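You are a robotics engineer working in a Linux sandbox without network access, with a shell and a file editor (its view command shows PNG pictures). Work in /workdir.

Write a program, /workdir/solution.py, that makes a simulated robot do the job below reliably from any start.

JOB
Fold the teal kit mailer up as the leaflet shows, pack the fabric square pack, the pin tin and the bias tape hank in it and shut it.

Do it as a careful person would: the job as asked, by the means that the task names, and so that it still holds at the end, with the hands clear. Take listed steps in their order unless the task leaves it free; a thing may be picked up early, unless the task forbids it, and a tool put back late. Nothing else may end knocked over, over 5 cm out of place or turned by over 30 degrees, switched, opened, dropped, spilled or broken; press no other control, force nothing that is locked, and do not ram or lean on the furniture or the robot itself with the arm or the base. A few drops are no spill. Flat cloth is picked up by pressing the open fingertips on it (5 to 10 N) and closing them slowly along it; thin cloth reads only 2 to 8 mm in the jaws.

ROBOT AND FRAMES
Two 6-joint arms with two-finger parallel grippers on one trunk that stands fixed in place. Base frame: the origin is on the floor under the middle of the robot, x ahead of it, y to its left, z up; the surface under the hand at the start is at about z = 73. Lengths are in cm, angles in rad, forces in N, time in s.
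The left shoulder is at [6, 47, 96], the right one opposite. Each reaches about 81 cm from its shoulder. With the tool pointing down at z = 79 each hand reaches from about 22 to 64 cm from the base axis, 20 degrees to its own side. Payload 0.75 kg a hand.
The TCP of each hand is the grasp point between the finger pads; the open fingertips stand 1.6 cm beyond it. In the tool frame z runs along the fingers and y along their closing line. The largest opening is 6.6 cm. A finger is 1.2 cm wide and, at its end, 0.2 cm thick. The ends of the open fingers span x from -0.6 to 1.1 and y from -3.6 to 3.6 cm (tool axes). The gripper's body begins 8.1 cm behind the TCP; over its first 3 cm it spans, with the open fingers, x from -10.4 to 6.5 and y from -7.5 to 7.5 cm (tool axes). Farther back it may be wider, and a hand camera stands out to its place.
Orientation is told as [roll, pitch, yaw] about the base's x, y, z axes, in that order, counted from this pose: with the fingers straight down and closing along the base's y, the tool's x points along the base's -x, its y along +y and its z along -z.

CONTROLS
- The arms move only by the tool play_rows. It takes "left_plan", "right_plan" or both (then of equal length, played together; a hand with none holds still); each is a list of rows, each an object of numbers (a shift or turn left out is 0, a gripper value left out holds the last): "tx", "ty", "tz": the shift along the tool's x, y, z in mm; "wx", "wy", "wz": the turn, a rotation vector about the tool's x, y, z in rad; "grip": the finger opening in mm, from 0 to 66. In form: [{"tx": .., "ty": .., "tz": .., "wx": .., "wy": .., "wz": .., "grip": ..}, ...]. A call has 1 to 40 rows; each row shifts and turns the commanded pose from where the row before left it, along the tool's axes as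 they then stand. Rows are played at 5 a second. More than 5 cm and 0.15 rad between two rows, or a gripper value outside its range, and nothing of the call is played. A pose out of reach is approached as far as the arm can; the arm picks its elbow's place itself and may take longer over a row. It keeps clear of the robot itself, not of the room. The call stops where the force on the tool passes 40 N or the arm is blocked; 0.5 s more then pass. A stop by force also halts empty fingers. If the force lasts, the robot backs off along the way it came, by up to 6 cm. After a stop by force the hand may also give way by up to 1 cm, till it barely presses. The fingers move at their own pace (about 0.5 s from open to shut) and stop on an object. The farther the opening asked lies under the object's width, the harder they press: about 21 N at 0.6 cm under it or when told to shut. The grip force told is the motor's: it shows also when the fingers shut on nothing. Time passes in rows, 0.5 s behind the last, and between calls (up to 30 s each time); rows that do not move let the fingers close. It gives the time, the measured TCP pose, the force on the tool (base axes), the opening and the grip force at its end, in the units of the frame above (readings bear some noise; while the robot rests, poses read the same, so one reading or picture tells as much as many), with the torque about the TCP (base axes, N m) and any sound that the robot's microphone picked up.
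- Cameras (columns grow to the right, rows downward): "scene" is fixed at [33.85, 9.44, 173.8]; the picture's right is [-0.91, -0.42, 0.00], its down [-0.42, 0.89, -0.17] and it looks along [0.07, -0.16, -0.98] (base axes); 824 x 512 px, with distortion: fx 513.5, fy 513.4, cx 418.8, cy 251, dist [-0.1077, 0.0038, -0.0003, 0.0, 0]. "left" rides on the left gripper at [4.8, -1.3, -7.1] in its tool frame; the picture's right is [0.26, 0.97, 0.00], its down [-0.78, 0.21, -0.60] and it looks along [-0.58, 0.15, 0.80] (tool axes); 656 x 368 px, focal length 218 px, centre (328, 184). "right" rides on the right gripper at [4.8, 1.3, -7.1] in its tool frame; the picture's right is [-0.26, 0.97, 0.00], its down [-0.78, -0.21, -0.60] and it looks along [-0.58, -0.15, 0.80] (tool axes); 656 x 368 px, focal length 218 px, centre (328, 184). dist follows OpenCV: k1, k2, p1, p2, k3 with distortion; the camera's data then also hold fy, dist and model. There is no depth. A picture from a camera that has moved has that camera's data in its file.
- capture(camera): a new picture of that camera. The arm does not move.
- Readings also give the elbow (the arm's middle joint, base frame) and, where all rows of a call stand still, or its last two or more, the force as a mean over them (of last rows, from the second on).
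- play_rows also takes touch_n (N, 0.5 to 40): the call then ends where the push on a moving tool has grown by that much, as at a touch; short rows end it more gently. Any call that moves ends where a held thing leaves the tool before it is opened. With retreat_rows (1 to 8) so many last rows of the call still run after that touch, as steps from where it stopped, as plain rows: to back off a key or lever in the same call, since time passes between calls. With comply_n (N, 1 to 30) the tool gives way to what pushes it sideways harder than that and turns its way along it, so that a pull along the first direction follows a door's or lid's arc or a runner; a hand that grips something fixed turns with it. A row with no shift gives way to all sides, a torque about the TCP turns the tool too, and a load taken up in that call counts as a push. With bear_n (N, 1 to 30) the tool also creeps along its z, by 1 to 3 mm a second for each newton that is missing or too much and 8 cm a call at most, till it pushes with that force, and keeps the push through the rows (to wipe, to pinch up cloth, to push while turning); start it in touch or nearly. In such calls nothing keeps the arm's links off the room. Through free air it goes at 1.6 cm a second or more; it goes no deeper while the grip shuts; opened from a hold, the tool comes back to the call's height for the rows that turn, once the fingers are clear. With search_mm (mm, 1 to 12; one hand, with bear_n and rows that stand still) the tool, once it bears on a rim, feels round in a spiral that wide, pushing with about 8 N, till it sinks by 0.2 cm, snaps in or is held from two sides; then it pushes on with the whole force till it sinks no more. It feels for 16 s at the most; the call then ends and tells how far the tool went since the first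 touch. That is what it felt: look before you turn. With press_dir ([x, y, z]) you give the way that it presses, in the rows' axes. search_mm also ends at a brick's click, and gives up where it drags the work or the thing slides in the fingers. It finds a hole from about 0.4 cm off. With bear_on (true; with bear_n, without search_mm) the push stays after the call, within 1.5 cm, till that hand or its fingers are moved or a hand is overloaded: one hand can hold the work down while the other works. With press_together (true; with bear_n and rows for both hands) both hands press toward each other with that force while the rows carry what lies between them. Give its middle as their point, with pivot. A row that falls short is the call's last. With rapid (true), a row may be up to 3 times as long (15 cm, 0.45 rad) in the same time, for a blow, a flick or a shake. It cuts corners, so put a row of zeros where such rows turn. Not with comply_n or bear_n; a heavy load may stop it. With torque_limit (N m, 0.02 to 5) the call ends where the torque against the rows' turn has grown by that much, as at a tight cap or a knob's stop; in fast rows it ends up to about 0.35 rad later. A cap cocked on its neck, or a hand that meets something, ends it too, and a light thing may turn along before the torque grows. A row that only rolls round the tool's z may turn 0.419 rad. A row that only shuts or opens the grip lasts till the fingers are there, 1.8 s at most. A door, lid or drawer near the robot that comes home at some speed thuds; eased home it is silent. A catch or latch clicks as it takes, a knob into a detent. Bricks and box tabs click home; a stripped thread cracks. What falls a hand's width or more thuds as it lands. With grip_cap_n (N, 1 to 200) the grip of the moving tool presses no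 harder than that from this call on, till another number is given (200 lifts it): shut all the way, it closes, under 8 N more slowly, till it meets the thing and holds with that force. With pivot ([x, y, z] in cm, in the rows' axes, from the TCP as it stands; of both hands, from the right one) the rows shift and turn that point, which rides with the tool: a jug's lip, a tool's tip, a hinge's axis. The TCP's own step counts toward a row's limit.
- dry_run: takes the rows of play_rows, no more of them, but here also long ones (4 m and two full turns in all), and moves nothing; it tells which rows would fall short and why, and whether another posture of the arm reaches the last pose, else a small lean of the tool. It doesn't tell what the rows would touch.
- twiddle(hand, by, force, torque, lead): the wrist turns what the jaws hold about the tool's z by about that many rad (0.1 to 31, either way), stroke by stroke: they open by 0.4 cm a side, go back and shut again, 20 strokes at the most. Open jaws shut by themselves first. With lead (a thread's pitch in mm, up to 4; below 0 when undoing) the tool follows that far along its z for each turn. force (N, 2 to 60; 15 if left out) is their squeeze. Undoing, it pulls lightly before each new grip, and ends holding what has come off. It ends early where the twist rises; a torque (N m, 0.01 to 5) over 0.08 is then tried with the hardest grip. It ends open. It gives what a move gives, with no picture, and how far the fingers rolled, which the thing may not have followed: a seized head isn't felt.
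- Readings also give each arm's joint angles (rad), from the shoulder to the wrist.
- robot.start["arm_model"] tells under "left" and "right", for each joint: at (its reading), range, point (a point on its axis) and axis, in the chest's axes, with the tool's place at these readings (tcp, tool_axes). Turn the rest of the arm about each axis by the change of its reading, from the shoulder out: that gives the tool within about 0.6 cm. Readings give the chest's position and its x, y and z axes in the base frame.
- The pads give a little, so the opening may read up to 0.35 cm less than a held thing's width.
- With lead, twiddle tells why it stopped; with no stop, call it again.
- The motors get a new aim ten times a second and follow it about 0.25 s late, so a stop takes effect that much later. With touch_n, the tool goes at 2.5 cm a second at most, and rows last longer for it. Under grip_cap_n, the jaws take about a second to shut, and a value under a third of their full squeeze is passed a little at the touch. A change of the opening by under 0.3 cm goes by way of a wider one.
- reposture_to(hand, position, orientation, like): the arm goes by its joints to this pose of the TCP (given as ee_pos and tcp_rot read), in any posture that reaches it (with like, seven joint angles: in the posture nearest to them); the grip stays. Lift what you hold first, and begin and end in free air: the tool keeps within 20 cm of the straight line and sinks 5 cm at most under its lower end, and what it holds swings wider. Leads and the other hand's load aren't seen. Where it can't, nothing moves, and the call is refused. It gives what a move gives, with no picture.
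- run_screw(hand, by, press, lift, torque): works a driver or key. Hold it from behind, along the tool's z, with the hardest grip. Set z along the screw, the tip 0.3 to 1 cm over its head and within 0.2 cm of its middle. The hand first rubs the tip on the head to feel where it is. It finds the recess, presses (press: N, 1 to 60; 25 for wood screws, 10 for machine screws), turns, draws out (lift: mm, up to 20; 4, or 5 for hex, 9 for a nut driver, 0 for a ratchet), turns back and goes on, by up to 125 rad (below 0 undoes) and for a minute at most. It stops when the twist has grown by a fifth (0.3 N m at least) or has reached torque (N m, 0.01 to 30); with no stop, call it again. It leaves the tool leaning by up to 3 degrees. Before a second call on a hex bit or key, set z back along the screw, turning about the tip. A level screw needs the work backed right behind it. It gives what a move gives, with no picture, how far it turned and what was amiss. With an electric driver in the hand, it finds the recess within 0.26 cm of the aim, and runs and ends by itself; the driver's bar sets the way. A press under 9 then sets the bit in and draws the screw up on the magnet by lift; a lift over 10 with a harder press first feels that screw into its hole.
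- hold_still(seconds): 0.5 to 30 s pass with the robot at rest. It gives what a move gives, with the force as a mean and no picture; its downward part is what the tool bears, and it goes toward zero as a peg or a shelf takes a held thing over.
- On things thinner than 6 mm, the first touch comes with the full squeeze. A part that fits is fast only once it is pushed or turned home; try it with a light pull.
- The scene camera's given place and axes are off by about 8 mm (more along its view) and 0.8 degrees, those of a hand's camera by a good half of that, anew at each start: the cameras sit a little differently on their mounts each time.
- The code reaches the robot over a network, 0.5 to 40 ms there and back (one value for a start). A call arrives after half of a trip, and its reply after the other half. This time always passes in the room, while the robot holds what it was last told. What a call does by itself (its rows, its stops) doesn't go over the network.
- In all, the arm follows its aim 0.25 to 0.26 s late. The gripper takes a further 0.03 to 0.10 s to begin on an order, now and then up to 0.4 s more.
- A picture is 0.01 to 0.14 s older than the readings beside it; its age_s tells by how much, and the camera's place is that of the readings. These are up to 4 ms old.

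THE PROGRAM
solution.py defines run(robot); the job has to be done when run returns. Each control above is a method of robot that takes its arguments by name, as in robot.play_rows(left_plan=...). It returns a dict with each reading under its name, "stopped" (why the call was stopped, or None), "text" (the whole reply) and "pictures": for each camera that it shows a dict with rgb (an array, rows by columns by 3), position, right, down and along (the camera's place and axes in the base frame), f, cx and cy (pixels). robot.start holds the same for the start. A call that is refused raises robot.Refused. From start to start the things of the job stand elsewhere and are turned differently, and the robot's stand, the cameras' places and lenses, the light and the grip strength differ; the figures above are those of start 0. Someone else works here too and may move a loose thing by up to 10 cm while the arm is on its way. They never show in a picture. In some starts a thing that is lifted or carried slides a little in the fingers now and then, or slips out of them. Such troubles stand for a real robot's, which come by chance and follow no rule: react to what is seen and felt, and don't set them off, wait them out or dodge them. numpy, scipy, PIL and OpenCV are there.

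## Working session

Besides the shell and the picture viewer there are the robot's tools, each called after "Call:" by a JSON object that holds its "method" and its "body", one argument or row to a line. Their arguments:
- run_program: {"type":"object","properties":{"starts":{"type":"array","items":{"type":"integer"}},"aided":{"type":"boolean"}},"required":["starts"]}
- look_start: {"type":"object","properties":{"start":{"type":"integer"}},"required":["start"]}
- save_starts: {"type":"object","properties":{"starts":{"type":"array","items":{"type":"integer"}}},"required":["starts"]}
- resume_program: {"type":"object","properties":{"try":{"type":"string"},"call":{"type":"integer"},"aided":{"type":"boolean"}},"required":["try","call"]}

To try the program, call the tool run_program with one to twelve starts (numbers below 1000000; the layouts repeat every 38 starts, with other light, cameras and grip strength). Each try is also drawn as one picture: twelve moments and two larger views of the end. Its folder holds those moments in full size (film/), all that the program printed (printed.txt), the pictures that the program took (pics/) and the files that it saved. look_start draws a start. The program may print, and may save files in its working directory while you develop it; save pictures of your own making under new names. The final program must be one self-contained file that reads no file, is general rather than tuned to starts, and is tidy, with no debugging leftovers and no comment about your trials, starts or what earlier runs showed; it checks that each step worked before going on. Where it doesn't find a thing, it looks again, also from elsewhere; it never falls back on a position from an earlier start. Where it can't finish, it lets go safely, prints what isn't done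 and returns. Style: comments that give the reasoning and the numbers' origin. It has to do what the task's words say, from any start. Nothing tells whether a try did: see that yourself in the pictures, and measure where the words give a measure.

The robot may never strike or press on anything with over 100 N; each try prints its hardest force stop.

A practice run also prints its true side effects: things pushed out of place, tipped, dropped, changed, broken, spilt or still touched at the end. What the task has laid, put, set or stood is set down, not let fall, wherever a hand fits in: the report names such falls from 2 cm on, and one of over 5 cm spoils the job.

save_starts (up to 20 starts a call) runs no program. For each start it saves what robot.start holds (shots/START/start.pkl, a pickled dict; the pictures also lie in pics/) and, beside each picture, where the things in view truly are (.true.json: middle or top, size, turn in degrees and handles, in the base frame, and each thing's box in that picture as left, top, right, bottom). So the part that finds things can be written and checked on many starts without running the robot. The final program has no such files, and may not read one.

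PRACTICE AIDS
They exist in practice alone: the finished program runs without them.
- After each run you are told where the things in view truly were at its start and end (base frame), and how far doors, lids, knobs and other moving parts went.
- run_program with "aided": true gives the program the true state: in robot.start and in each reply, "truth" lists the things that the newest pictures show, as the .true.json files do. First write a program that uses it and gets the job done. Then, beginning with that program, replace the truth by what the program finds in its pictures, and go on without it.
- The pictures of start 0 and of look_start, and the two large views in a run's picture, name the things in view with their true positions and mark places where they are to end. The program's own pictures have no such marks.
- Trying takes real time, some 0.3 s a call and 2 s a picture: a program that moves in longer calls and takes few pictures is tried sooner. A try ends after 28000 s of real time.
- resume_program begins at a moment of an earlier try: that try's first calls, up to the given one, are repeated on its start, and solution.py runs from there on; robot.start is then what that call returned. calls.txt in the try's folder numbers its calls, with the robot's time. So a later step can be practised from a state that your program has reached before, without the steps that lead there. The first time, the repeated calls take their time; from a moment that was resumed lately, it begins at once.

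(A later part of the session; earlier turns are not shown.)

```bash
cd /workdir; cat src/c_vision.py src/d_arms.py
```

```text
# ---------------------------------------------------------------- seeing

class View:
    """One picture with its camera's data, white-balanced on the table."""

    def __init__(self, name, reply):
        self.name, self.data = name, reply['pictures'][name]
        self.eye = np.array(self.data['position'], float)
        axes = np.stack([self.data[k] for k in ('right', 'down', 'along')], 1)
        self.axes = Rotation.from_matrix(axes).as_matrix()
        self.joints = read_joints(name, reply) if name in SIDES else None
        rgb = self.data['rgb'].astype(np.float32)
        # The table is the largest thing that is bright in all three colours. It is cream, not grey.
        dimmest = rgb.min(2)
        table = (dimmest >= np.percentile(dimmest, 80)) & (dimmest <= np.percentile(dimmest, 95))
        self.rgb = rgb / np.maximum(np.median(rgb[table], 0), 60) * np.float32([1, .97, .88])
        red, green = cv2.GaussianBlur(self.rgb, (0, 0), .6).transpose(2, 0, 1)[:2]
        self.teal = (green - red) / (green + red + .15)  # about 0.3 on the card, under 0.05 elsewhere
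        self.red = red

    def pixels(self, pose, points):
        """Pixel coordinates and depth of points, seen from the pose (axes, eye)."""
        local = (points - pose[1]) @ pose[0]
        depth = local[..., 2]
        x, y = (local[..., k] / np.maximum(depth, .5) for k in (0, 1))
        data = self.data
        if 'dist' in data:
            k1, k2, p1, p2, k3 = data['dist']
            r2 = np.minimum(x * x + y * y, 1.5)
            radial = 1 + k1 * r2 + k2 * r2 ** 2 + k3 * r2 ** 3
            x, y = (x * radial + 2 * p1 * x * y + p2 * (r2 + 2 * x * x),
                    y * radial + 2 * p2 * x * y + p1 * (r2 + 2 * y * y))
        return np.stack([data['cx'] + data['f'] * x, data['cy'] + data.get('fy', data['f']) * y], -1) - .5, depth

    def sample(self, image, pixels, outside=0.):
        return map_coordinates(image, [pixels[..., 1], pixels[..., 0]], order=1, cval=outside)

    def votes(self):
        """1 on card, -1 on anything else that is bright, 0 on the dark robot, which may hide either."""
        return np.where(self.teal > .15, 1, np.where(self.red > .45, -1, 0)).astype(np.float32)

    def find_edges(self, pixels, normals, reach):
        """Along each normal, the offset (px) of the sharpest step from teal to something lighter."""
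        steps = np.arange(-np.ceil(reach.max()) - 2, np.ceil(reach.max()) + 2.1, .5)
        lines = pixels[:, None] + steps[None, :, None] * normals[:, None]
        teal, red = self.sample(self.teal, lines, np.nan), self.sample(self.red, lines, np.nan)
        lighter = (red[:, 8:] > red[:, :-8] + .05) & (red[:, 8:] > .36)  # the fingers are darker than 0.36
        drop = np.where(lighter & (teal[:, :-8] > .15), teal[:, :-8] - teal[:, 8:], 0)
        drop *= np.clip(1.2 - .5 * (steps[4:-4] / reach[:, None]) ** 2, 0, 1) * (np.abs(steps[4:-4]) <= reach[:, None])
        best, rows = drop.argmax(1), np.arange(len(pixels))
        # Blur mixes colours linearly, so the edge lies where green minus red is at half height.
        window = self.sample(self.rgb[..., 1] - self.rgb[..., 0], lines[rows[:, None], best[:, None] + np.arange(9)])
        share = np.clip((window - window[:, -1:]) / np.maximum(window[:, :1] - window[:, -1:], 1e-3), 0, 1)
        return steps[best] + .5 * (share.sum(1) - .5), drop[rows, best] > .13


class Tracker:
    """Kalman filter over all that the pictures of the mailer tell.

    The motors' readings are off by a constant angle in each joint, which puts the fingertips
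    up to 1 cm from where they are read, and the cameras sit askew. The blank's outline is known,
    so each picture of it corrects these errors along with its own pose and crease angles.
    Lengths are in cm and angles in degrees.
    """
    JOINTS = {'right': slice(0, 6), 'left': slice(6, 12)}
    MOUNT = {'right': slice(12, 18), 'left': slice(18, 24), 'scene': slice(24, 30)}
    JITTER = slice(30, 36)  # what one picture's camera pose has beyond the model
    POSE = slice(36, 42)    # x, y, z, roll, pitch, yaw of the mailer
    CREASES = 42            # then one angle for each panel

    def __init__(self):
        hand_mount, scene_mount = [.3] * 3 + [.3] * 3, [.8] * 3 + [1.2] * 3
        spread = [1.6] * 12 + hand_mount * 2 + scene_mount + [0] * 6 + [0, 0, .01, .02, .02, 0] + [.1] * len(PANELS)
        self.cov = np.diag(np.square(spread)) + 1e-8 * np.eye(len(spread))
        self.state = np.zeros(len(spread))
        self.state[self.POSE] = 33, -15, TABLE_Z, 0, 0, 0
        self.samples = edge_samples()

    def offsets(self, side):
        return np.radians(self.state[self.JOINTS[side]])

    def frame(self, state=None):
        pose = (self.state if state is None else state)[self.POSE]
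        return pose[:3].copy(), turn(Z, pose[5]) @ turn(Y, pose[4]) @ turn(X, pose[3])

    def pose(self):
        return self.state[self.POSE][[0, 1, 5]]

    def angle(self, name):
        return self.state[self.CREASES + INDEX[name]]

    def angles(self):
        return self.state[self.CREASES:].copy()

    def doubt(self, name):
        return np.sqrt(self.cov.diagonal()[self.CREASES + INDEX[name]])

    def placed(self, state=None):
        state = self.state if state is None else state
        return place_panels(*self.frame(state), state[self.CREASES:])

    def reset(self, i, value, spread):
        self.state[i] = value
        self.cov[i, :] = self.cov[:, i] = 0
        self.cov[i, i] = spread ** 2

    def expect(self, name, angle, spread):
        self.reset(self.CREASES + INDEX[name], angle, spread)

    def loosen(self, shift, yaw):
        """The mailer may have slid."""
        for i, spread in zip((0, 1, 5), (shift, shift, yaw)):
            self.cov[self.POSE.start + i, self.POSE.start + i] += spread ** 2

    def camera(self, view, state=None):
        """The camera's true axes and place, and the axes of the joints that carry it."""
        state = self.state if state is None else state
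        axes, eye, joints = view.axes, view.eye, None
        if view.name in SIDES:
            tcp, tool = forward(view.name, view.joints)[:2]
            true_tcp, true_tool, *joints = forward(view.name, view.joints + np.radians(state[self.JOINTS[view.name]]))
            axes, eye = true_tool @ tool.T @ axes, true_tcp + true_tool @ tool.T @ (eye - tcp)
        error = state[self.MOUNT[view.name]] + state[self.JITTER]
        return axes @ spin(np.radians(error[:3])), eye + axes @ error[3:], joints

    def visible_edges(self, view, state):
        """The samples at which the picture should show teal ending: panel, flat point, flat way outward."""
        axes, eye, _ = self.camera(view, state)
        placed = self.placed(state)
        owner, flat, normal, cut = self.samples
        rotation, shift = placed[0][owner], placed[1][owner]
        sight = flat - np.einsum('nji,nj->ni', rotation, eye - shift)
        distance = np.linalg.norm(sight, axis=1)
        sight /= distance[:, None]
        along = np.cross(Z, normal)
        across = np.cross(along, sight)
        across /= np.linalg.norm(across, axis=1)[:, None] + 1e-9
        across *= np.where((across * normal).sum(1) < 0, -1, 1)[:, None]
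        # Only the card's faces are teal, its cut edges are brown. A crease is rounded.
        flat = flat + CARD / 2 * np.where(cut[:, None], -np.sign(sight[:, 2:]) * Z, across)
        points = np.einsum('nij,nj->ni', rotation, flat) + shift
        outward = np.einsum('nij,nj->ni', rotation, across)
        hits = cast_rays(placed, eye, points, .15)
        hits[owner, np.arange(len(owner))] = np.inf
        hidden = hits.min(0) < 1 - .5 / distance
        pixel = distance / view.data['f']
        clear = np.isinf(cast_rays(placed, eye, points + outward * (.2 + 2 * pixel)[:, None], .1).min(0))
        brown = cut & (-(sight * normal).sum(1) * CARD > 2.2 * pixel)
        broad = ~cut | (np.abs(sight[:, 2]) > .12)
        pixels, depth = view.pixels((axes, eye), points)
        inside = (depth > 3) & (pixels > 4).all(1) & (pixels < np.array(view.teal.shape[::-1]) - 5).all(1)
        keep = inside & ~hidden & (clear | brown) & broad & (np.abs((sight * along).sum(1)) < .95)
        return owner[keep], flat[keep], across[keep], along[keep]

    def predict(self, view, state, owner, flat, across, along):
        """Pixels and picture normals of edge samples, and how the state moves them along those normals."""
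        axes, eye, joints = self.camera(view, state)
        rotations, shifts = self.placed(state)
        points, across, along = (np.einsum('nij,nj->ni', rotations[owner], k) for k in (flat, across, along))
        points = points + shifts[owner]
        pixels = view.pixels((axes, eye), points)[0]
        slope = np.stack([view.pixels((axes, eye), points + .01 * k)[0] - pixels for k in (X, Y, Z)], 2) / .01
        normals = np.einsum('nij,nj->ni', slope, along)[:, ::-1] * [1, -1]
        normals /= np.linalg.norm(normals, axis=1)[:, None]
        normals *= np.sign(np.einsum('ni,nij,nj->n', normals, slope, across))[:, None]
        pull = np.einsum('ni,nij->nj', normals, slope)
        moment = np.cross(points, pull)

        def swing(pivots, directions):
            return np.radians(moment @ directions.T - pull @ np.cross(directions, pivots).T)

        jacobian = np.zeros((len(points), len(state)))
        jacobian[:, self.MOUNT[view.name]] = jacobian[:, self.JITTER] = -np.hstack([swing(eye, axes.T), pull @ axes])
        if joints:
            jacobian[:, self.JOINTS[view.name]] = -swing(*joints)
        jacobian[:, self.POSE] = np.hstack([pull, swing(shifts[0], rotations[0].T)])
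        pivots = np.einsum('nij,nj->ni', rotations, [p.hinge for p in PANELS]) + shifts
        directions = np.einsum('nij,nj->ni', rotations, [p.axis for p in PANELS])
        jacobian[:, self.CREASES:] = swing(pivots, directions) * CARRIED_BY[owner]
        return pixels, normals, jacobian

    def update(self, view):
        """Fit the state to the picture's edges. Returns how many fit, and their share of those found."""
        for i, spread in zip(range(self.JITTER.start, self.JITTER.stop), [.12] * 3 + [.04] * 3):
            self.reset(i, 0, spread)
        state, cov, information = self.state.copy(), self.cov, np.linalg.inv(self.cov)
        fitting = found = np.zeros(0, bool)
        for widest in (40, 25, 15, 9, 5, 3, 3):
            edges = self.visible_edges(view, state)
            if len(edges[0]) < 20:
                return 0, 0.
            pixels, normals, jacobian = self.predict(view, state, *edges)
            reach = np.minimum(3 + 2.5 * np.sqrt((jacobian @ self.cov * jacobian).sum(1)), widest)
            offset, found = view.find_edges(pixels, normals, reach)
            target = pixels + offset[:, None] * normals
            for _ in range(3):
                pixels, normals, jacobian = self.predict(view, state, *edges)
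                miss = ((target - pixels) * normals).sum(1)
                # Neighbouring samples share their errors, so each counts as a third of a measurement.
                noise = np.hypot(reach / 5, .03 * np.linalg.norm(jacobian[:, self.POSE][:, :3], axis=1))
                weight = found / (1 + (miss / noise) ** 2) / (3 * noise ** 2)
                cov = np.linalg.inv(information + jacobian.T @ (weight[:, None] * jacobian))
                state = state + cov @ (jacobian.T @ (weight * miss) + information @ (self.state - state))
            fitting = found & (np.abs(miss) < 1.5 * noise)
        share = fitting.sum() / max(found.sum(), 1)
        if fitting.sum() >= 20 and share > .6:
            self.state, self.cov = state, cov
            self.state[self.JITTER] = 0
        return fitting.sum(), share

    def touch(self, side, joints, at, height):
        """A tool point is known to rest at this height over the table."""
        tcp, tool, points, axes = forward(side, joints + self.offsets(side))
        point, jacobian = tcp + tool @ at, np.zeros(len(self.state))
        jacobian[self.JOINTS[side]] = np.radians(np.cross(axes, point - points)[:, 2])
        miss, variance = TABLE_Z + height - point[2], jacobian @ self.cov @ jacobian + .06 ** 2
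        if abs(miss) < .5:  # farther off, it is not there that the finger has stopped
            gain = self.cov @ jacobian / variance
            self.state, self.cov = self.state + gain * miss, self.cov - np.outer(gain, gain) * variance

    def outlines(self, state):
        return [panel.corners @ rotation.T + shift for panel, rotation, shift in zip(PANELS, *self.placed(state))]

    def search_pose(self, view, yaws):
        """Find the mailer anywhere on the table by its silhouette in a picture from above."""
        cell, low, size = .5, vec(-10, -85), (260, 260)
        axes, eye, _ = self.camera(view)
        grid = np.dstack([low + cell * np.indices(size).transpose(1, 2, 0), np.full(size, TABLE_Z)])
        votes = view.sample(view.votes(), view.pixels((axes, eye), grid)[0])
        best = (-np.inf,)
        for yaw in yaws:
            state = self.state.copy()
            state[self.POSE.start + 5] = yaw
            shadows = [(eye + (c - eye) * (eye[2] - TABLE_Z) / (eye[2] - c[:, 2:]))[:, :2] for c in self.outlines(state)]
            corner, far = np.vstack(shadows).min(0), np.vstack(shadows).max(0)
            shape = np.zeros(((far - corner) / cell + 2).astype(int), np.float32)
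            for shadow in shadows:
                cv2.fillConvexPoly(shape, ((shadow - corner)[:, ::-1] / cell * 16).astype(np.int32), 1, shift=4)
            scores = cv2.matchTemplate(votes, shape, cv2.TM_CCORR)
            place = low + cell * np.array(np.unravel_index(scores.argmax(), scores.shape))
            best = max(best, (scores.max(), scores.max() / shape.sum(), *(self.pose()[:2] + place - corner), yaw))
        for i, value, spread in zip((0, 1, 5), best[2:], (2., 2., 4.)):
            self.reset(self.POSE.start + i, value, spread)
        return best[1]

    def agreement(self, view, state=None):
        """Pixels of card less pixels of table within the silhouette that the state gives."""
        state = self.state if state is None else state
        pose = self.camera(view, state)[:2]
        shape = np.zeros(view.teal.shape, np.uint8)
        for corners in self.outlines(state):
            pixels, depth = view.pixels(pose, corners)
            if depth.min() > 1:
                cv2.fillConvexPoly(shape, (pixels * 16).astype(np.int32), 1, shift=4)
        return view.votes()[shape > 0]


# ---------------------------------------------------------------- moving

TIP = vec(.4, 0, 1.48)  # the middle between the fingertips' ends, as the hand cameras and touches show it
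OPEN, SHUT = 6.6, 0.

# The soft joints, fitted to readings of free moves: how far each sags (rad) under a unit of the
# arm's own weight, its friction's dead band (rad), and how far it gives (rad per N cm).
SAG = vec(0, 8.4, 5.7, 28.6, 15.9, 25.7) / 1000
DEAD_BAND, DEAD_BAND_PER_SAG = vec(4.5, 0, 8.1, 3, 3.2, 7) / 1000, vec(0, .66, .15, 0, 0, 0)
GIVE = vec(5.5, 4.6, 4.6, 18, 15, 40) / 1e5


class Unfinished(Exception):
    """A step has failed for good."""


@dataclass
class Way:
    """A waypoint in the mailer's frame for the tool point `at`. Axes and grip (cm) left out stay as they are."""
    point: tuple
    axes: np.ndarray = None
    grip: float = None
    at: tuple = tuple(TIP)
    push: tuple = (0, 0, 0)                    # the force (N) that the point is to exert there
    folds: dict = field(default_factory=dict)  # crease angles that will have changed by then
    touching: tuple = ()                       # panels that may lie against the working finger
    slack: float = 30.                         # by how many degrees the planner may readily turn the hand
    loose: bool = False                        # whether it may also shift the point

    def __post_init__(self):
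        self.point, self.at, self.push = vec(*self.point), vec(*self.at), vec(*self.push)

    def but(self, **changes):
        return replace(self, **changes)


class Arm:
    """Turns true tool poses into rows, making up for reading errors, sag and friction."""

    def __init__(self, side, reading, tracker):
        self.side, self.tracker = side, tracker
        self.read = self.goal = read_joints(side, reading)  # where the joints are, and are meant to be
        self.lag, self.push, self.grip = np.zeros(6), np.zeros(3), OPEN
        self.aim = self.goal - self.sag(self.goal)          # what the controller is believed to be told

    def pose(self, joints=None):
        """True TCP and tool axes at these readings (by default the ones meant)."""
        return forward(self.side, (self.goal if joints is None else joints) + self.tracker.offsets(self.side))[:2]

    def sag(self, joints):
        _, tool, points, axes = forward(self.side, joints)
        levers = (np.outer([1.81, 1.81, 0, 0, 0, 0], points[2] - points[1])
                  + np.outer([1.28, 1.28, 1.28, 0, 0, 0], points[3] - points[2]) + tool @ vec(-1.5, 0, 10))
        return SAG * (axes * np.cross(levers, -Z)).sum(1) / 30

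    def expand(self, ways, frame, step):
        """Even steps through the waypoints: TCP, axes, grip and push, in the base frame."""
        origin, basis = frame
        (tcp, axes), push, grip, steps = self.pose(), self.push, self.grip, []
        for way in ways:
            start, end = tcp + axes @ way.at, origin + basis @ way.point
            twist = np.zeros(3) if way.axes is None else rotvec_of(axes.T @ basis @ way.axes)
            grip = grip if way.grip is None else way.grip
            count = int(np.ceil(max(.5, np.linalg.norm(end - start) / step - .05, np.linalg.norm(twist) / .115,
                                    np.linalg.norm(basis @ way.push - push) / 4)))
            for share in np.arange(1, count + 1) / count:
                now = axes @ spin(share * twist)
                steps.append((start + share * (end - start) - now @ way.at, now, grip,
                              push + share * (basis @ way.push - push)))
            tcp, axes, _, push = steps[-1]
        return steps

    def row(self, tcp, axes, grip, push):
        offsets = self.tracker.offsets(self.side)
        goal = inverse(self.side, tcp, axes, self.goal + offsets) - offsets
        sag = self.sag(goal)
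        band = DEAD_BAND + DEAD_BAND_PER_SAG * np.abs(sag)
        # A joint trails by its dead band. At a reversal the command crosses that band six times as fast as
        # the joint is to move, so it neither dwells there nor jumps back and forth.
        _, _, points, joint_axes = forward(self.side, goal)
        levers = GIVE[:, None] * np.cross(joint_axes, tcp + axes @ TIP - points)
        lag = np.clip(self.lag - 6 * (goal - self.goal + levers @ (push - self.push)), -band, band)
        give = levers @ push
        aim = goal - sag - lag + give
        (old, old_axes), (new, new_axes) = forward(self.side, self.aim)[:2], forward(self.side, aim)[:2]
        shift, twist = old_axes.T @ (new - old) * 10, rotvec_of(old_axes.T @ new_axes)
        excess = max(np.linalg.norm(shift) / 49, np.linalg.norm(twist) / .148)
        if excess > 1:  # over the limits of a row: the next one makes up for the rest
            shift, twist = shift / excess, twist / excess
            aim = inverse(self.side, old + old_axes @ shift / 10, old_axes @ spin(twist), aim)
        self.goal, self.aim, self.lag, self.push, self.grip = goal, aim, lag, push, grip
        return dict(zip(('tx', 'ty', 'tz', 'wx', 'wy', 'wz', 'grip'), map(float, (*shift, *twist, grip * 10))))

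    def relax(self):
        """Mean to be just where the arm is, pushing nowhere, with every joint in the middle of its dead band."""
        self.goal, self.lag, self.push = self.read, np.zeros(6), np.zeros(3)

    def error(self, at=TIP):
        """Where the tool point is, less where it is meant to be."""
        (tcp, axes), (goal, goal_axes) = self.pose(self.read), self.pose()
        return tcp + axes @ at - goal - goal_axes @ at
```

```bash
cd /workdir; cat src/e_plan.py src/f_rig.py
```

```text
# ---------------------------------------------------------------- keeping clear

def hand_spheres(side, grip):
    """The hand as spheres in its tool frame: x, y, z, radius, the room that each is to keep, and its finger.
    The sizes are those of the gripper's outline in the pictures."""
    spheres = []
    for sign in (1, -1):
        for depth in (.5, 1.5, 2.6, 4, 5.6, 7.5):
            radius, half_width = .1 + .2 * min(depth, 6.5), .5 + .34 * min(depth, 6.5)
            spheres += [(TIP[0] + k * (half_width - radius), sign * (grip / 2 + radius), TIP[2] - depth,
                         radius, .3, sign) for k in (-1, 0, 1)]
    spheres += [(x, y, -8.9, 1.8, 1.2, 0) for x in (-1.2, 1.6) for y in (-6, -3, 0, 3, 6)]  # the fingers' rail
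    spheres += [(4.7, -1.3 * SIDES[side], -8.2, 2, 1, 0),                                     # the camera
                (-8.5, 0, -11.8, 3.3, 1, 0), (-4.5, 0, -12.3, 1.9, 1, 0)]                    # the empty mount
    spheres += [(0, 0, z, 3.4, 1, 0) for z in (-13, -17, -21)]                               # the wrist
    return np.array(spheres)


def arm_spheres(side, tcp, axes, grip):
    """The hand's and the forearm's spheres in the base frame, and the joint angles."""
    joints = inverse(side, tcp, axes)
    elbow, wrist = forward(side, joints)[2][2:4]
    hand = hand_spheres(side, grip)
    hand[:, :3] = tcp + hand[:, :3] @ axes.T
    return np.vstack([hand, [(*(wrist + k * (elbow - wrist)), 3.5, 1, 0) for k in (.2, .4, .6)]]), joints


class Block:
    """An upright box that the hands and the mailer keep clear of."""

    def __init__(self, middle, half, yaw=0.):
        self.middle, self.half, self.axes = vec(*middle), vec(*half), turn(Z, yaw)

    def distance(self, points):
        beyond = np.abs((points - self.middle) @ self.axes) - self.half
        return np.linalg.norm(np.maximum(beyond, 0), axis=-1) + np.minimum(beyond.max(-1), 0)


PLATE = Block((0, 0, 81), (18, 60, 2))  # the board that carries the arms
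RIM_NORMALS = np.array([np.resize(p.normals, (10, 3)) for p in PANELS])
RIM_OFFSETS = np.array([np.resize((p.corners * p.normals).sum(1), 10) for p in PANELS])


def panel_distances(placed, points):
    """From each panel to each point."""
    flat = (points - placed[1][:, None]) @ placed[0]
    beyond = (RIM_NORMALS @ flat.transpose(0, 2, 1) - RIM_OFFSETS[..., None]).max(1)
    return np.hypot(np.maximum(beyond, 0), flat[..., 2] - CARD / 2) - CARD / 2


class Planner:
    """Turns the hand at each waypoint, and shifts the loose ones, till it is clear of everything and in reach."""

    def __init__(self, side, frame, angles, blocks, other=None):
        self.side, self.frame, self.angles, self.blocks, self.other = side, frame, angles, blocks, other

    def misfit(self, way, placed, change):
        """By how much each sphere (cm) and each joint (0.1 rad) lacks room."""
        origin, basis = self.frame
        axes = basis @ spin(change[:3]) @ way.axes
        tcp = origin + basis @ (way.point + 10 * change[3:]) - axes @ way.at
        spheres, joints = arm_spheres(self.side, tcp, axes, way.grip)
        centres, (radius, room, finger) = spheres[:, :3], spheres[:, 3:].T
        distances = np.min([panel_distances(state, centres) for state in placed], 0)
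        working = (finger != 0) & (finger * way.at[1] >= 0)
        distances[np.ix_([INDEX[name] for name in way.touching], working)] = np.inf
        nearest = np.min([distances.min(0), centres[:, 2] - TABLE_Z, *(b.distance(centres) for b in self.blocks)], 0)
        if self.other is not None:
            apart = cdist(centres, self.other[:, :3]) - self.other[:, 3] - 1
            nearest = np.minimum(nearest, apart.min(1))
        lack = (radius + room - nearest) * (way.loose or np.linalg.norm(centres - tcp - axes @ way.at, axis=1) > 1)
        stretch = np.linalg.norm(tcp - HAND * axes[:, 2] - shoulder(self.side)) - LONGEST_SPAN
        limits = 10 * (JOINT_RESERVE - np.minimum(joints - JOINT_LOW, JOINT_HIGH - joints))
        return np.maximum(np.r_[lack, limits, stretch], 0)

    def refine(self, ways, sweep=(), rounds=12):
        """Damped Gauss-Newton over all waypoints. Returns the new ones and the lack that remains.
        sweep lists more states of the creases that all of them must be clear of."""
        swept = [place_panels(*self.frame, with_folds(self.angles, folds)) for folds in sweep]
        placed = [[place_panels(*self.frame, with_folds(self.angles, way.folds))] + swept for way in ways]
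        count = len(ways)
        # Two penalties keep the change small and even: on itself and on its steps from one waypoint to the next.
        firmness = np.ravel([[30 / way.slack] * 3 + [1 if way.loose else 1e3] * 3 for way in ways])
        steps = np.kron(np.diff(np.eye(count), axis=0), np.diag([3.] * 3 + [1.] * 3))
        prior = np.diag(firmness ** 2) + steps.T @ steps

        def misfits(changes):
            return np.array([self.misfit(*k) for k in zip(ways, placed, changes.reshape(-1, 6))])

        changes, damping = np.zeros(6 * count), 3.
        lack = misfits(changes)
        for _ in range(rounds):
            normal, gradient = prior.copy(), prior @ changes
            for i in np.flatnonzero(lack.any(1)):
                part = slice(6 * i, 6 * i + (6 if ways[i].loose else 3))
                slopes = np.array([self.misfit(ways[i], placed[i], changes[6 * i:6 * i + 6] + nudge) - lack[i]
                                   for nudge in .003 * np.eye(6)[:part.stop - part.start]]) / .003
                normal[part, part] += slopes @ slopes.T
                gradient[part] += slopes @ lack[i]
            for _ in range(4):
                tried = changes - np.linalg.solve(normal + damping * np.eye(len(normal)), gradient)
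                tried_lack = misfits(tried)
                gain = (lack ** 2).sum() + changes @ prior @ changes - (tried_lack ** 2).sum() - tried @ prior @ tried
                damping *= .5 if gain > 0 else 5
                if gain > 0:
                    changes, lack = tried, tried_lack
                    break
            if gain < .003:
                break
        return [way.but(point=way.point + 10 * change[3:], axes=spin(change[:3]) @ way.axes)
                for way, change in zip(ways, changes.reshape(-1, 6))], lack


def with_folds(angles, folds):
    angles = angles.copy()
    for name, angle in folds.items():
        angles[INDEX[name]] = angle
    return angles


class Rig:
    """Both arms and the cameras. Waypoints are in the mailer's frame as last seen."""

    def __init__(self, robot):
        self.robot, self.reply, self.tracker = robot, robot.start, Tracker()
        self.arms = {side: Arm(side, robot.start, self.tracker) for side in SIDES}
        self.blocks, self.lack, self.clicks = [PLATE], None, 0

    chunk = 40

    def take(self, reply):
        self.reply = reply
        self.clicks += sum(line.count('click') for line in reply['text'].splitlines() if 'heard' in line)
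        for side, arm in self.arms.items():
            arm.read = read_joints(side, reply)
        return reply

    def play(self, paths, step=3., free=False, frame=None, **options):
        """Move the hands along their waypoints together. Returns whether they got through.
        free says that they end in free air, where any miss is an error of the believed aim."""
        frame = frame or self.tracker.frame()
        steps = {side: self.arms[side].expand(ways, frame, step) for side, ways in paths.items()}
        done, count = 0, max(map(len, steps.values()))
        while done < count:
            plans = {side + '_plan': [self.arms[side].row(*todo[min(k, len(todo) - 1)])
                                      for k in range(done, min(count, done + 40))] for side, todo in steps.items()}
            reply = self.take(self.robot.play_rows(**plans, **options))
            short = [side for side in paths if f'{side} hand out of reach' in reply['text']]
            for side in SIDES if reply['stopped'] else short:  # the controller starts anew from where the arm is
                self.arms[side].aim = self.arms[side].read
            if reply['stopped'] and 'left the tool' in reply['stopped']:
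                # A panel that slides between the fingers sets this off. Go on, and let a holding hand press again.
                done += max(1, int(re.search(r'stopped in row (\d+)', reply['text'] + 'stopped in row 1')[1]) - 1)
                count = max(count, done + 1)
                steps = {**{side: [(*arm.pose(), arm.grip, arm.push)] for side, arm in self.arms.items()}, **steps}
            elif reply['stopped'] or short:
                for side in SIDES if reply['stopped'] else short:
                    self.arms[side].relax()
                return False
            else:
                done += 40
        if free:
            for arm in (self.arms[side] for side in paths):
                far = np.linalg.norm(arm.error()) > .6
                arm.aim = arm.aim + (1 if far else .6) * (arm.read - arm.goal)
        return True

    def move(self, side, *ways, **options):
        return self.play({side: ways}, **options)

    def swing(self, side, way, frame=None):
        """Waypoints straight to way that turn the wrist's joints evenly, clear of their limits and of a flip."""
        arm, (origin, basis) = self.arms[side], frame or self.tracker.frame()
        tcp, axes = arm.pose()
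        start, goal_axes = basis.T @ (tcp + axes @ way.at - origin), basis @ way.axes
        first = inverse(side, tcp, axes)
        last = inverse(side, origin + basis @ way.point - goal_axes @ way.at, goal_axes)
        count = int(np.ceil(max(.1, np.abs(last - first)[3:].max()) / .45))
        return [Way(start + share * (way.point - start), basis.T @ forward(side, first + share * (last - first))[1],
                    way.grip, way.at) for share in np.arange(1, count + 1) / count]

    def travel(self, side, way, *after, frame=None):
        return self.move(side, *self.swing(side, way, frame), *after, frame=frame, free=True)

    def joints(self, side, way):
        origin, basis = self.tracker.frame()
        return inverse(side, origin + basis @ (way.point - way.axes @ way.at), basis @ way.axes)

    def spheres(self, side, ways=None):
        """The room that an arm takes up now, or all along these waypoints."""
        if ways is None:
            return arm_spheres(side, *self.arms[side].pose(), self.arms[side].grip)[0]
        origin, basis = self.tracker.frame()
        return np.vstack([arm_spheres(side, origin + basis @ (way.point - way.axes @ way.at), basis @ way.axes,
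                                      way.grip)[0] for way in ways])

    def plan(self, side, ways, other=None, sweep=()):
        """These waypoints, made clear of the room, the mailer and the spheres of the other arm."""
        planner = Planner(side, self.tracker.frame(), self.tracker.angles(), self.blocks, other)
        ways, self.lack = planner.refine(ways, sweep)
        return ways

    def reach(self, side, way, *after, make_room=True):
        """Go to a waypoint through free air: up and back, over the walls, and down along the fingers."""
        if make_room and not self.arms[OTHER[side]].push.any():
            self.park(OTHER[side])
        arm, (start, axes) = self.arms[side], self.where(side, way.at, meant=True)
        first, last, basis = inverse(side, *arm.pose()), self.joints(side, way), self.tracker.frame()[1]
        length = np.linalg.norm(way.point - start) + 6 * np.abs(last - first)[3:].max()
        corners = [start, start + min(length / 4, 6) * unit(Z - axes[:, 2]),
                   way.point + min(length / 4, 6) * unit(Z - way.axes[:, 2]), way.point]
        ways = []
        for share in np.linspace(0, 1, 4 + int(length / 3))[1:]:
            # Turning the wrist's joints evenly keeps them clear of their limits and of a flip.
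            turned = np.clip((share - .12) / .76, 0, 1)
            ways.append(Way([np.interp(share, (0, .2, .8, 1), k) for k in zip(*corners)],
                            basis.T @ forward(side, first + turned * (last - first))[1],
                            arm.grip if share < .3 else way.grip, way.at, loose=True))
        ends = [ways[0].but(point=start, axes=axes, loose=False, slack=.1), way.but(slack=.1)]
        ways = self.plan(side, [ends[0], *ways[:-1], ends[1]], self.spheres(OTHER[side]))
        return self.move(side, *ways[1:], *after, free=True)

    def park(self, side):
        """Out of the other arm's way and of the scene camera's view of the mailer."""
        (origin, basis), place = self.tracker.frame(), vec(30, 40 * SIDES[side], 96)
        if np.linalg.norm(self.arms[side].pose()[0] - place) > 4:
            self.reach(side, Way(basis.T @ (place - origin), basis.T @ attitude(), OPEN), make_room=False)

    def where(self, side, at=TIP, meant=False):
        """A tool point and the tool's axes in the mailer's frame."""
        arm, (origin, basis) = self.arms[side], self.tracker.frame()
        tcp, axes = arm.pose(arm.goal if meant else arm.read)
        return basis.T @ (tcp + axes @ at - origin), basis.T @ axes

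    def width(self, side):
        return self.reply[side + '_grip_width']

    def view(self, camera):
        return View(camera, {**self.reply, **self.robot.capture(camera=camera)})

    def look(self, camera):
        return self.tracker.update(self.view(camera))
```

```bash
cd /workdir; cat src/g_fold.py src/w_tmp.py src/x_dev.py
```

```text
# ---------------------------------------------------------------- fingers on panels

WIDE = 6.2  # an opening that leaves the fingers room to give either way


def finger(sign, grip):
    """The end of one finger's pad; with sign 0, the middle between both."""
    return TIP + Y * sign * grip / 2


def tip_drop(axes):
    """How far the lowest corner of a fingertip, 1.2 by 0.2 cm, lies under its middle."""
    return .55 * abs(axes[2, 0]) + .2 * abs(axes[2, 1])


def rest_after(peak):
    """Where a crease comes to rest after being bent to this angle, as measured on ears and walls."""
    return max(0., .6 * (peak - 16.5))


def between(first, last, step):
    return np.linspace(first, last, 2 + int(abs(last - first) / step))


def spot(rig, name, flat, folds={}):
    """A point of a panel and the panel's axes in the mailer's frame, with some creases changed."""
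    rotations, shifts = place_panels(np.zeros(3), np.eye(3), with_folds(rig.tracker.angles(), folds))
    return rotations[INDEX[name]] @ vec(*flat) + shifts[INDEX[name]], rotations[INDEX[name]]


def drawn_back(way, distance):
    return way.but(point=way.point - distance * way.axes[:, 2], push=(0, 0, 0))


def graze(rig, way, name, flat, gap=0.):
    """The waypoint whose working finger, with its tip over this point of a panel, lies against its outer face."""
    point, axes = spot(rig, name, (*flat, 0), way.folds)
    depth = np.arange(0, 6.6, .1)[:, None]
    outline = np.vstack([np.hstack([k * (.55 + .34 * depth), sign * (.2 + .4 * depth), -depth])
                         for k in (1, -1) for sign in ((np.sign(way.at[1]), 0) if way.at[1] else (1, -1))])
    outline = outline @ way.axes.T @ axes
    over = ((outline + (*flat, 0)) @ RIM_NORMALS[INDEX[name]].T - RIM_OFFSETS[INDEX[name]]).max(1) < 0
    aside = unit(axes[:, 2] - (axes[:, 2] @ way.axes[:, 2]) * way.axes[:, 2])
    return way.but(point=point - outline[over | (np.tile(depth[:, 0], 4) == 0), 2].max() * axes[:, 2] - gap * aside)


def push_ways(rig, side, name, table, driven=None, grip=SHUT, sign=0):
    """A fingertip goes behind a panel, takes it round to a peak angle and lets it come back: two lists of waypoints.
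    Each row of the table gives an angle of the driven crease, the point of the panel, and the hand's attitude."""
    driven, table = driven or name, np.array(table, float)
    start, peak = rig.tracker.angle(driven), table[-1, 0]
    rest = max(start, rest_after(peak))
    out = [(start, 1.), *((angle, 0.) for angle in between(start, peak, 12))]
    steps = [*out, *((angle, 0.) for angle in between(peak, rest, 20)[1:]), (rest, 1.)]
    rows = [[np.interp(angle, table[:, 0], column) for column in table.T[1:]] for angle, _ in steps]
    ways = [Way((0, 0, 0), attitude(*row[2:]), grip, finger(sign, grip), folds={driven: angle}, touching=(name,))
            for (angle, _), row in zip(steps, rows)]
    for planned in (False, True):
        ways = rig.plan(side, ways, rig.spheres(OTHER[side])) if planned else ways
        ways = [graze(rig, way, name, row[:2], gap) for way, row, (_, gap) in zip(ways, rows, steps)]
    return [drawn_back(ways[0], 4), *ways[:len(out)]], [*ways[len(out):], drawn_back(ways[-1], 5)]


def bend(rig, side, out, back, seconds):
    """Card creeps: a crease that is held at its peak for a while springs back less."""
    rig.reach(side, out[0])
    for first in range(1, len(out), rig.chunk):
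        rig.move(side, *out[first:first + rig.chunk], step=1.2)
    rig.take(rig.robot.hold_still(seconds=seconds))
    rig.move(side, *back, step=1.2, free=True)


def let_go(rig, side, grip=None, distance=3.):
    point, axes = rig.where(side, meant=True)
    rig.move(side, Way(point), *[Way(point, grip=grip)] * 3, Way(point - distance * axes[:, 2]), step=1.2, free=True)


def lift(rig, side, name, along, upright, width, tilt=52):
    """Raise a panel that lies flat or nearly so. One fingertip presses just behind the crease, the other finger
    closes on the panel's cut edge, and the hand tilts about the crease. Friction takes the edge along."""
    panel, start = PANELS[INDEX[name]], rig.tracker.angle(name)
    ajar = start > 10
    setback = min(.4, (OPEN - width * cosd(start)) / 2 - .05)
    span = width * cosd(start) + setback + .15 * ajar
    # On a flat panel the outer tip must reach down to the table; an edge that is ajar stands higher on its pad.
    level = 0. if ajar else -np.degrees(CARD / span)
    point = panel.hinge + along * np.abs(panel.axis) - setback * panel.outward + (CARD / 2 + tip_drop(upright)) * Z
    inner, opening = -np.sign(upright[:, 1] @ panel.outward), min(OPEN, span + .5)
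    down = Way(point, turn(panel.axis, level) @ upright, opening, finger(inner, opening))
    rig.reach(side, drawn_back(down, 2 + width * sind(start)), drawn_back(down, .8))
    rig.look(side)
    rig.move(side, drawn_back(down, .5), free=True)
    rig.move(side, down, down.but(push=-16 * Z), step=.4)
    for cap in (9, 12, 15):  # the tips' own friction may stall the jaws short of the edge
        rig.move(side, *[down.but(push=-16 * Z, grip=SHUT)] * 5, grip_cap_n=cap + 3 * ajar)
        if rig.width(side) < span + .1:
            break
    at = finger(inner, rig.width(side))
    pivot = rig.where(side, at, meant=True)[0]
    back = rest_after(start + tilt) - start + 5
    rig.move(side, *[Way(pivot, turn(panel.axis, angle) @ upright, SHUT, at, -16 * Z)
                     for angle in (*between(level, tilt, 5), *between(tilt, back, 10))], grip_cap_n=9 + 3 * ajar)
    end = Way(pivot, grip=OPEN, at=finger(inner, OPEN), axes=turn(panel.axis, back) @ upright)
    rig.move(side, drawn_back(end, .3), drawn_back(end, .3), drawn_back(end, 5), grip_cap_n=200, free=True)


def moved_with(rig, way, pose):
    """Where a waypoint gets to, in the mailer's present frame, if it rides with the mailer to this pose."""
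    origin, basis = rig.tracker.frame()
    rotation = basis.T @ turn(Z, pose[2])
    return way.but(point=basis.T @ (vec(*pose[:2], origin[2]) - origin) + rotation @ way.point, axes=rotation @ way.axes)


def carry(rig, side, pose, press):
    """Slide the mailer to a pose by a hand that has hold of it. It slips a little, so look and go on."""
    for _ in range(4):
        start = rig.tracker.pose()
        way = Way(*rig.where(side, meant=True), push=-press * Z)
        rig.move(side, *[moved_with(rig, way, start + share * (pose - start)) for share in np.linspace(0, 1, 7)[1:]], step=1)
        rig.tracker.state[Tracker.POSE.start + np.array([0, 1, 5])] = start + .85 * (pose - start)
        rig.tracker.loosen(.3 + .15 * np.linalg.norm((pose - start)[:2]), 2 + .3 * abs(pose - start)[2])
        rig.look('scene')
        if np.all(np.abs(rig.tracker.pose() - pose) < (.5, .5, 2.5)):
            break


def drag(rig, pose):
    """The pads grip the card better than the table does, so two fingertips on the base take the blank along."""
    way = Way((0, -3, CARD), attitude(0, 0, 0), WIDE)
    rig.reach('right', drawn_back(way, 1))
    rig.move('right', way, way.but(push=-10 * Z), step=.5)
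    carry(rig, 'right', vec(*pose), 10)
    let_go(rig, 'right')


def hold_down(rig, u, v, grip):
    """Two left fingertips press the blank on the table."""
    axes = attitude(90, 0, 31)
    way = Way((u, v, CARD + tip_drop(axes)), axes, grip)
    rig.reach('left', drawn_back(way, 5), drawn_back(way, 1))
    rig.move('left', way, way.but(push=-18 * Z), step=.5)


def wall_grip(side):
    s = SIDES[side]
    return Way((-5.65, 3 * s, 3.6), attitude(-90 * s, 0, 30 * s), SHUT, push=-8 * Z, folds={'front': 90}, touching=('front',))


def hold_wall(rig, side):
    """Pinch the front wall from above. That holds the mailer down and still, and keeps the wall upright."""
    way = wall_grip(side)
    fork = way.but(point=way.point - 2.5 * cosd(rig.tracker.angle('front')) * X, grip=4., push=(0, 0, 0))
    rig.reach(side, drawn_back(fork, 5.5))
    rig.move(side, fork, *[way.but(grip=grip, push=(0, 0, 0)) for grip in (2.5, 1.2, SHUT, SHUT)], way, step=1.2)


def on_wing(rig, side, back, wing, slant, grip=SHUT, out=3.3, below=0., lid=0.):
    """The hand along a wing, with the end of its rear finger so far out from the wing's crease and below its middle plane."""
    s = SIDES[side]
    point, axes = spot(rig, f'{side} wing', (16.8 + out / 2, s * (8.2 + out), CARD / 2 - below),
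                       {'back': back, 'lid': lid, f'{side} wing': wing})
    return Way(point, axes @ turn(Z, -s * slant) @ attitude(180, 0, 90 * s), grip, finger(-s, grip))


def swing_lid(rig, peak, seconds):
    """The back wall has no free edge, so the right hand pinches the raised wing and takes wall and lid up as one."""
    start, wing = rig.tracker.angle('back'), rig.tracker.angle('right wing')
    way = partial(on_wing, rig, 'right', slant=10 if start < 15 else 30)

    def carried(back):  # level with the table the hand must lean down to the wing, and past upright up to it
        return way(back, np.interp(back, (0, 70, 135), (35, 15, -5)))

    if start < 15:
        flat, wing = way(0, 35, grip=OPEN), 35
        rig.reach('right', flat.but(point=(18.5, -16, 3)))
        rig.move('right', *(flat.but(point=(18.5, v, .35)) for v in (-15, -11.6)),
                 *(way(1, wing, grip=grip, below=.25 * grip) for grip in (5, 3.5, 2, 1)), step=1)
    else:
        rig.reach('right', way(start, wing, grip=4, out=8, below=2))
        rig.move('right', *(way(start, wing, grip=grip, below=grip / 2) for grip in (4, 2)), step=1.2)
    rest = rest_after(peak) + 5
    rig.move('right', *[way(start + 1, wing)] * 3)
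    rig.move('right', *map(carried, between(start + 5, peak, 7)), step=1.5)
    rig.take(rig.robot.hold_still(seconds=seconds))
    rig.move('right', *map(carried, between(peak, rest, 10)), step=2)
    rig.tracker.expect('back', rest, 6)
    let_go(rig, 'right', 4, 5)


def hold_lid(rig, side, upright=92):
    """Pinch wing and lid together and stand the back wall upright. That keeps the back ears low, under the rolls."""
    start, wing = rig.tracker.angle('back'), rig.tracker.angle(f'{side} wing')
    way, below = partial(on_wing, rig, side, slant=22), 2.5 - 2.5 * sind(wing)
    rig.reach(side, way(start, 0, grip=5, out=8, below=below))
    rig.move(side, way(start, 0, grip=5, out=-1, below=below), way(start, 0, grip=2.5, out=-1, below=below / 2),
             *(way(back, 0, out=-1) for back in (start, start, *between(start, upright, 6))), step=1.2)
    rig.move(side, way(upright, 0, out=-1).but(push=-8 * Z))
    rig.tracker.expect('back', upright - 4, 3)


def front_wall_ways(rig):
    return push_ways(rig, 'right', 'front', [(35, -10.9, -2.5, 90, 0, -10), (90, -10.3, -2.5, 90, -5, -10),
                                             (154, -10.3, -2.5, 90, -18, -10)], grip=3.6, sign=1)


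def ear_ways(rig, side, wall):
    s = SIDES[side]
    if wall == 'front':
        table = [(0, -9, 13, -90, -8, 35), (70, -9, 13, -70, -5, 35), (150, -9, 13, -35, 8, 35)]
    else:
        table = [(0, 6.7, 13.1, -90, 27, 35), (50, 6.7, 13.1, -70, 18, 35), (80, 7.5, 13.1, -55, 0, 38), (135, 7.7, 13.1, -55, -22, 35)]
    return push_ways(rig, side, f'{side} {wall} ear', [(a, u, s * v, s * yaw, du, s * dv) for a, u, v, yaw, du, dv in table])


# ---------------------------------------------------------------- the rolled side walls

class Roll:
    """The side flap is a chain of three panels: outer wall, top strip and inner wall."""

    def __init__(self, rig, side):
        self.rig, self.side, self.s = rig, side, SIDES[side]
        self.names = tuple(f'{side} {part}' for part in ('outer', 'top', 'inner'))

    def angles(self):
        return [self.rig.tracker.angle(name) for name in self.names]

    def expect(self, angles, spread):
        for name, angle in zip(self.names, angles):
            self.rig.tracker.expect(name, angle, spread)

    def axes(self, lean):
        """Leaning outward. Near upright the hand slants forward, to keep its camera mount in front of the lid."""
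        return turn(X, -self.s * lean) @ turn(Y, np.interp(lean, (-3, 16), (-21, -7))) @ attitude()

    def way(self, angles, distance, lean, grip, sign=0, height=0.):
        """A fingertip at this distance down the inner wall and this height off its middle plane."""
        folds = dict(zip(self.names, angles))
        point = spot(self.rig, self.names[2], (-.4, self.s * (16.4 + distance), CARD / 2 + height), folds)[0]
        return Way(point, self.axes(lean), grip, finger(sign, grip), folds=folds, touching=self.names)

    def raise_ways(self, peak=88):
        """Pinch the inner wall and carry the outer wall up by it."""
        outer, top, inner = self.angles()
        start, rest = max(38, outer + top + inner), rest_after(peak) + 5

        def pinched(angle, grip=SHUT, distance=3.6):
            total = max(start, np.interp(angle, (0, 50, 88), (38, 70, 86)))
            return self.way((angle, 0, total - angle), distance, 90 - total, grip)

        fork = self.way((outer, top, inner), 4, 90 - start, 3.4, self.s, -1.2)
        return ([drawn_back(fork, 4), fork, *(pinched(outer + 3, grip) for grip in (2, 1, SHUT, SHUT)),
                 *map(pinched, between(outer + 8, peak, 10))],
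                [*map(pinched, between(peak, rest, 15)), *[pinched(rest, 3.)] * 2, pinched(rest, 3., 8.5)])

    def pressing(self, angles, distance, lean, press=0., gap=0.):
        """The back of the shut fingers on the inner wall's back."""
        way = graze(self.rig, self.way(angles, distance, lean, SHUT), self.names[2], (-.4, self.s * (16.4 + distance)), gap)
        return way.but(push=press * vec(0, -.5 * self.s, -1))

    def crease_ways(self):
        """The strip's crease is still stiff. The fingers' backs lay the inner wall level and drag the strip over."""
        now = self.angles()
        out = [self.pressing(*row) for row in (
            (now, 1.7, 52, 0, 2), (now, 1.7, 52, 0, .3), ((68, 0, 27), 1.6, 56), ((87, 3, 40), 1.5, 60, 1),
            ((90, 15, 60), 1.5, 62, 2), ((90, 25, 72), 1.5, 62, 5), ((90, 55, 45), 1.5, 62, 10), ((90, 88, 12), 1.5, 62, 14))]
        return out, [self.pressing(*row) for row in (((88, 55, 40), 1.5, 62), ((70, 52, 35), 1.5, 56), ((50, 50, 30), 1.5, 52, 0, 2))]

    def fork(self, angles, distance, lean, along, room):
        """One fingertip on the inner wall's back, the other finger this far behind the outer wall."""
        way = graze(self.rig, self.way(angles, distance, lean, WIDE, -self.s), self.names[2], (along, self.s * (16.4 + distance)))
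        corners = [spot(self.rig, name, (0, self.s * v, CARD / 2), way.folds)[0]
                   for name, v in zip(self.names, (9.3, 15.65, 16.4))]
        profile = (np.vstack([np.linspace(*corners[:2], 60), corners[2]]) - way.point) * [0, 1, 1]
        widths = self.s * profile[profile @ way.axes[:, 2] < 0] @ way.axes[:, 1]
        grip = widths.max(initial=0) + CARD / 2 + room
        return way.but(grip=grip, at=finger(-self.s, grip))

    def close_ways(self):
        outer = self.angles()[0] + 6
        return [self.fork(*row) for row in (
            ((outer, 60, 100 - outer), 4, 50, -2.6, .7), ((72, 60, 42), 3.7, 40, -2.6, 0), ((90, 60, 42), 3.2, 27, -2.6, .1),
            ((90, 72, 55), 3, 16, -2.6, .1), ((90, 80, 72), 3.3, 6, -2.4, .1), ((90, 84, 76), 4.4, -2, -1.6, .1),
            ((90, 85, 80), 5.2, -5, -.9, .1))]

    def squeezed(self, lean=-5):
        """Both walls between the fingers, the inner fingertip low."""
        opening = 1.05 - 5.1 * sind(lean)
        return Way((-.9, self.s * (8.35 + opening / 2), 1.4), self.axes(lean), SHUT, folds=dict(zip(self.names, (90, 80, 100))), touching=self.names)

BASE = (np.zeros(3), np.eye(3))
def calibrate(rig):
    T = rig.tracker
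    v = View('scene', rig.robot.start); T.search_pose(v, np.arange(-45, 46, 3)); T.update(v)
    for h in ('right', 'left'): T.update(View(h, rig.robot.start))
    park = {h: Way((30, 40 * s if s < 0 else 30, 96), attitude(), OPEN) for h, s in SIDES.items()}
    rig.play({h: [w] for h, w in park.items()}, frame=BASE, free=True); rig.look('scene')
    c = T.frame()[0]
    for h, s in (('right', -1), ('left', 1)):
        for p, a in (((2, 12, 11), (0, 0, 35)), ((6, 10, 7), (70, 0, 10)), ((4, 14, 6), (-80, -10, 35)), ((3, 14, 6), (0, 15, 0))):
            R = attitude(a[0] * s, a[1], a[2] * s); q = c + vec(*p) * [1, s, 1]
            while joint_margin(h, q - R @ TIP, R) < .1 and np.linalg.norm((q - shoulder(h))[:2]) > 45: q = q + unit((shoulder(h) - q) * [1, 1, 0])
            rig.travel(h, Way(q, R), frame=BASE); rig.look(h)
        rig.travel(h, park[h], frame=BASE)
# ================= development only
import pickle, base64, zlib
np.set_printoptions(precision=2, suppress=True, linewidth=200)
def abbr(n): return ''.join(w[0] for w in n.split()).upper()
class Counter:
    def __init__(s, robot): s.r = robot; s.n = 0; s.start = robot.start; s.Refused = robot.Refused; s.log = []
    def __getattr__(s, k):
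        def f(**kw):
            s.n += 1; r = getattr(s.r, k)(**kw); return r
        return f
class Dev(Rig):
    verbose = strict = True
    def __init__(s, robot):
        super().__init__(Counter(robot)); s.last_tr = {}; s.views = []; s.saved = {}
        if CHECKPOINT:
            s.robot.n, s.tracker.state, s.tracker.cov, arms, extra = pickle.loads(zlib.decompress(base64.b64decode(CHECKPOINT)))
            for h in SIDES: s.arms[h].__dict__.update(arms[h])
            s.__dict__.update(extra)
    def take(s, r):
        return super().take(r)
    def mark(s, name=''):
        if name: print('==', name, 'call', s.robot.n)
        extra = {k: v for k, v in s.__dict__.items() if k not in ('robot', 'reply', 'tracker', 'arms', 'last_tr', 'views', 'saved', 'verbose', 'lack', 'blocks', 'snap')}
        s.saved[s.robot.n] = base64.b64encode(zlib.compress(pickle.dumps((s.robot.n, s.tracker.state, s.tracker.cov, {h: {k: v for k, v in a.__dict__.items() if k != 'tracker'} for h, a in s.arms.items()}, extra)))).decode()
    def dump(s):
        pickle.dump(s.saved, open('marks.pkl', 'wb')); pickle.dump(s.views, open('views.pkl', 'wb'))
    def tr(s, r, full=False):
        o = ''
        for t in r.get('truth') or []:
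            n = t['name'].replace('teal kit mailer', '').strip()
            if 'now' in t:
                n = abbr(n.replace('lid wing', 'wing').replace('outer wall', 'outer').replace('inner wall', 'inner').replace('wall top', 'top').replace(' wall', ''))
                if abs(t['now'] - s.last_tr.get(n, 0)) > 1.5 or (full and abs(t['now']) > 1.5): o += f"{n}={t['now']:.0f} "; s.last_tr[n] = t['now']
            elif n == '':
                b = vec(*t['centre'], (t['yaw'] + 270) % 360 - 180, t['tilt'])
                if full or np.abs((b - s.last_tr.get('box', 0)) * [1, 1, 1, .15, .15]).max() > .16: o += f"|{b[0]:.1f} {b[1]:.1f} {b[2] - 73.1:.1f} y{b[3]:.0f} t{b[4]:.0f}| "; s.last_tr['box'] = b
        return o
    def play(s, paths, *a, **kw):
        ok = super().play(paths, *a, **kw); r = s.reply; B = s.tracker.frame()[1]
        notes = [l[:150] for l in r['text'].split('\n') if not any(k in l for k in ('ee_pos', 'tcp_rot', 'ft_force', 'moment', 'grip_w', 'finger_f', 'joint angles', 'joints allow', 'elbow:', 'chest', 'mean force', 'stops so far')) and not l.startswith('t: ')]
        if s.verbose or notes or not ok:
            for h, w in paths.items():
                at = w[-1].at; f = lambda v, n=1: ','.join(f'{k:.{n}f}' for k in v)
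                print(s.robot.n, h[0], f(s.where(h, at)[0]), 'e', f(B.T @ s.arms[h].error(at)), 'F', f(B.T @ vec(*r[h + '_ft_force']), 0), f"g{r[h + '_grip_width']:.2f}", *(['H', f(B.T @ vec(*r[OTHER[h] + '_ft_force']), 0)] if s.arms[OTHER[h]].push.any() else []), *notes, s.tr(r)); notes = []
        s.mark()
        if not ok and s.strict: raise Unfinished('short')
        return ok
    def plan(s, *a, **k):
        w = super().plan(*a, **k); report(s, w); return w
    def view(s, cam):
        s.reply = {**s.reply, **s.robot.capture(camera=cam)}; v = View(cam, s.reply); s.views.append((s.robot.n, cam, {k: x for k, x in v.data.items() if k != 'rgb'}, {k: x for k, x in s.reply.items() if k != 'pictures'}, s.tracker.state.copy(), s.tracker.cov.astype(np.float32))); return v
    def est(s): return ' '.join(f"{abbr(p.name)}={s.tracker.angle(p.name):.0f}" + (f"~{s.tracker.doubt(p.name):.0f}" if s.tracker.doubt(p.name) > 3 else '') for p in PANELS[1:] if abs(s.tracker.angle(p.name)) > 1.5)
    def look(s, cam, *a, **kw):
        r = super().look(cam, *a, **kw)
        if s.verbose: print(s.robot.n, 'look', cam[0], r[0], f'{r[1]:.2f}', s.tracker.pose().round(1), s.est(), '/', s.tr(s.reply, True))
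        s.mark(); return r
    def cheat(s):
        """hinge angles from the truth"""
        for p in PANELS[1:]:
            a = truth_angle(s, p.name)
            if a is not None and abs(a - s.tracker.angle(p.name)) > 2: s.tracker.expect(p.name, a, 2)
def run(robot):
    rig = Dev(robot)
    try: experiment(rig)
    except Unfinished as e: print('UNFINISHED', e)
    finally: rig.dump()
def truth_angle(rig, name):
    for t in rig.reply.get('truth') or []:
        if 'now' in t and t['name'].replace('teal kit mailer', '').strip().replace('lid wing', 'wing').replace('outer wall', 'outer').replace('inner wall', 'inner').replace('wall top', 'top').replace(' wall', '') == name: return t['now']
```

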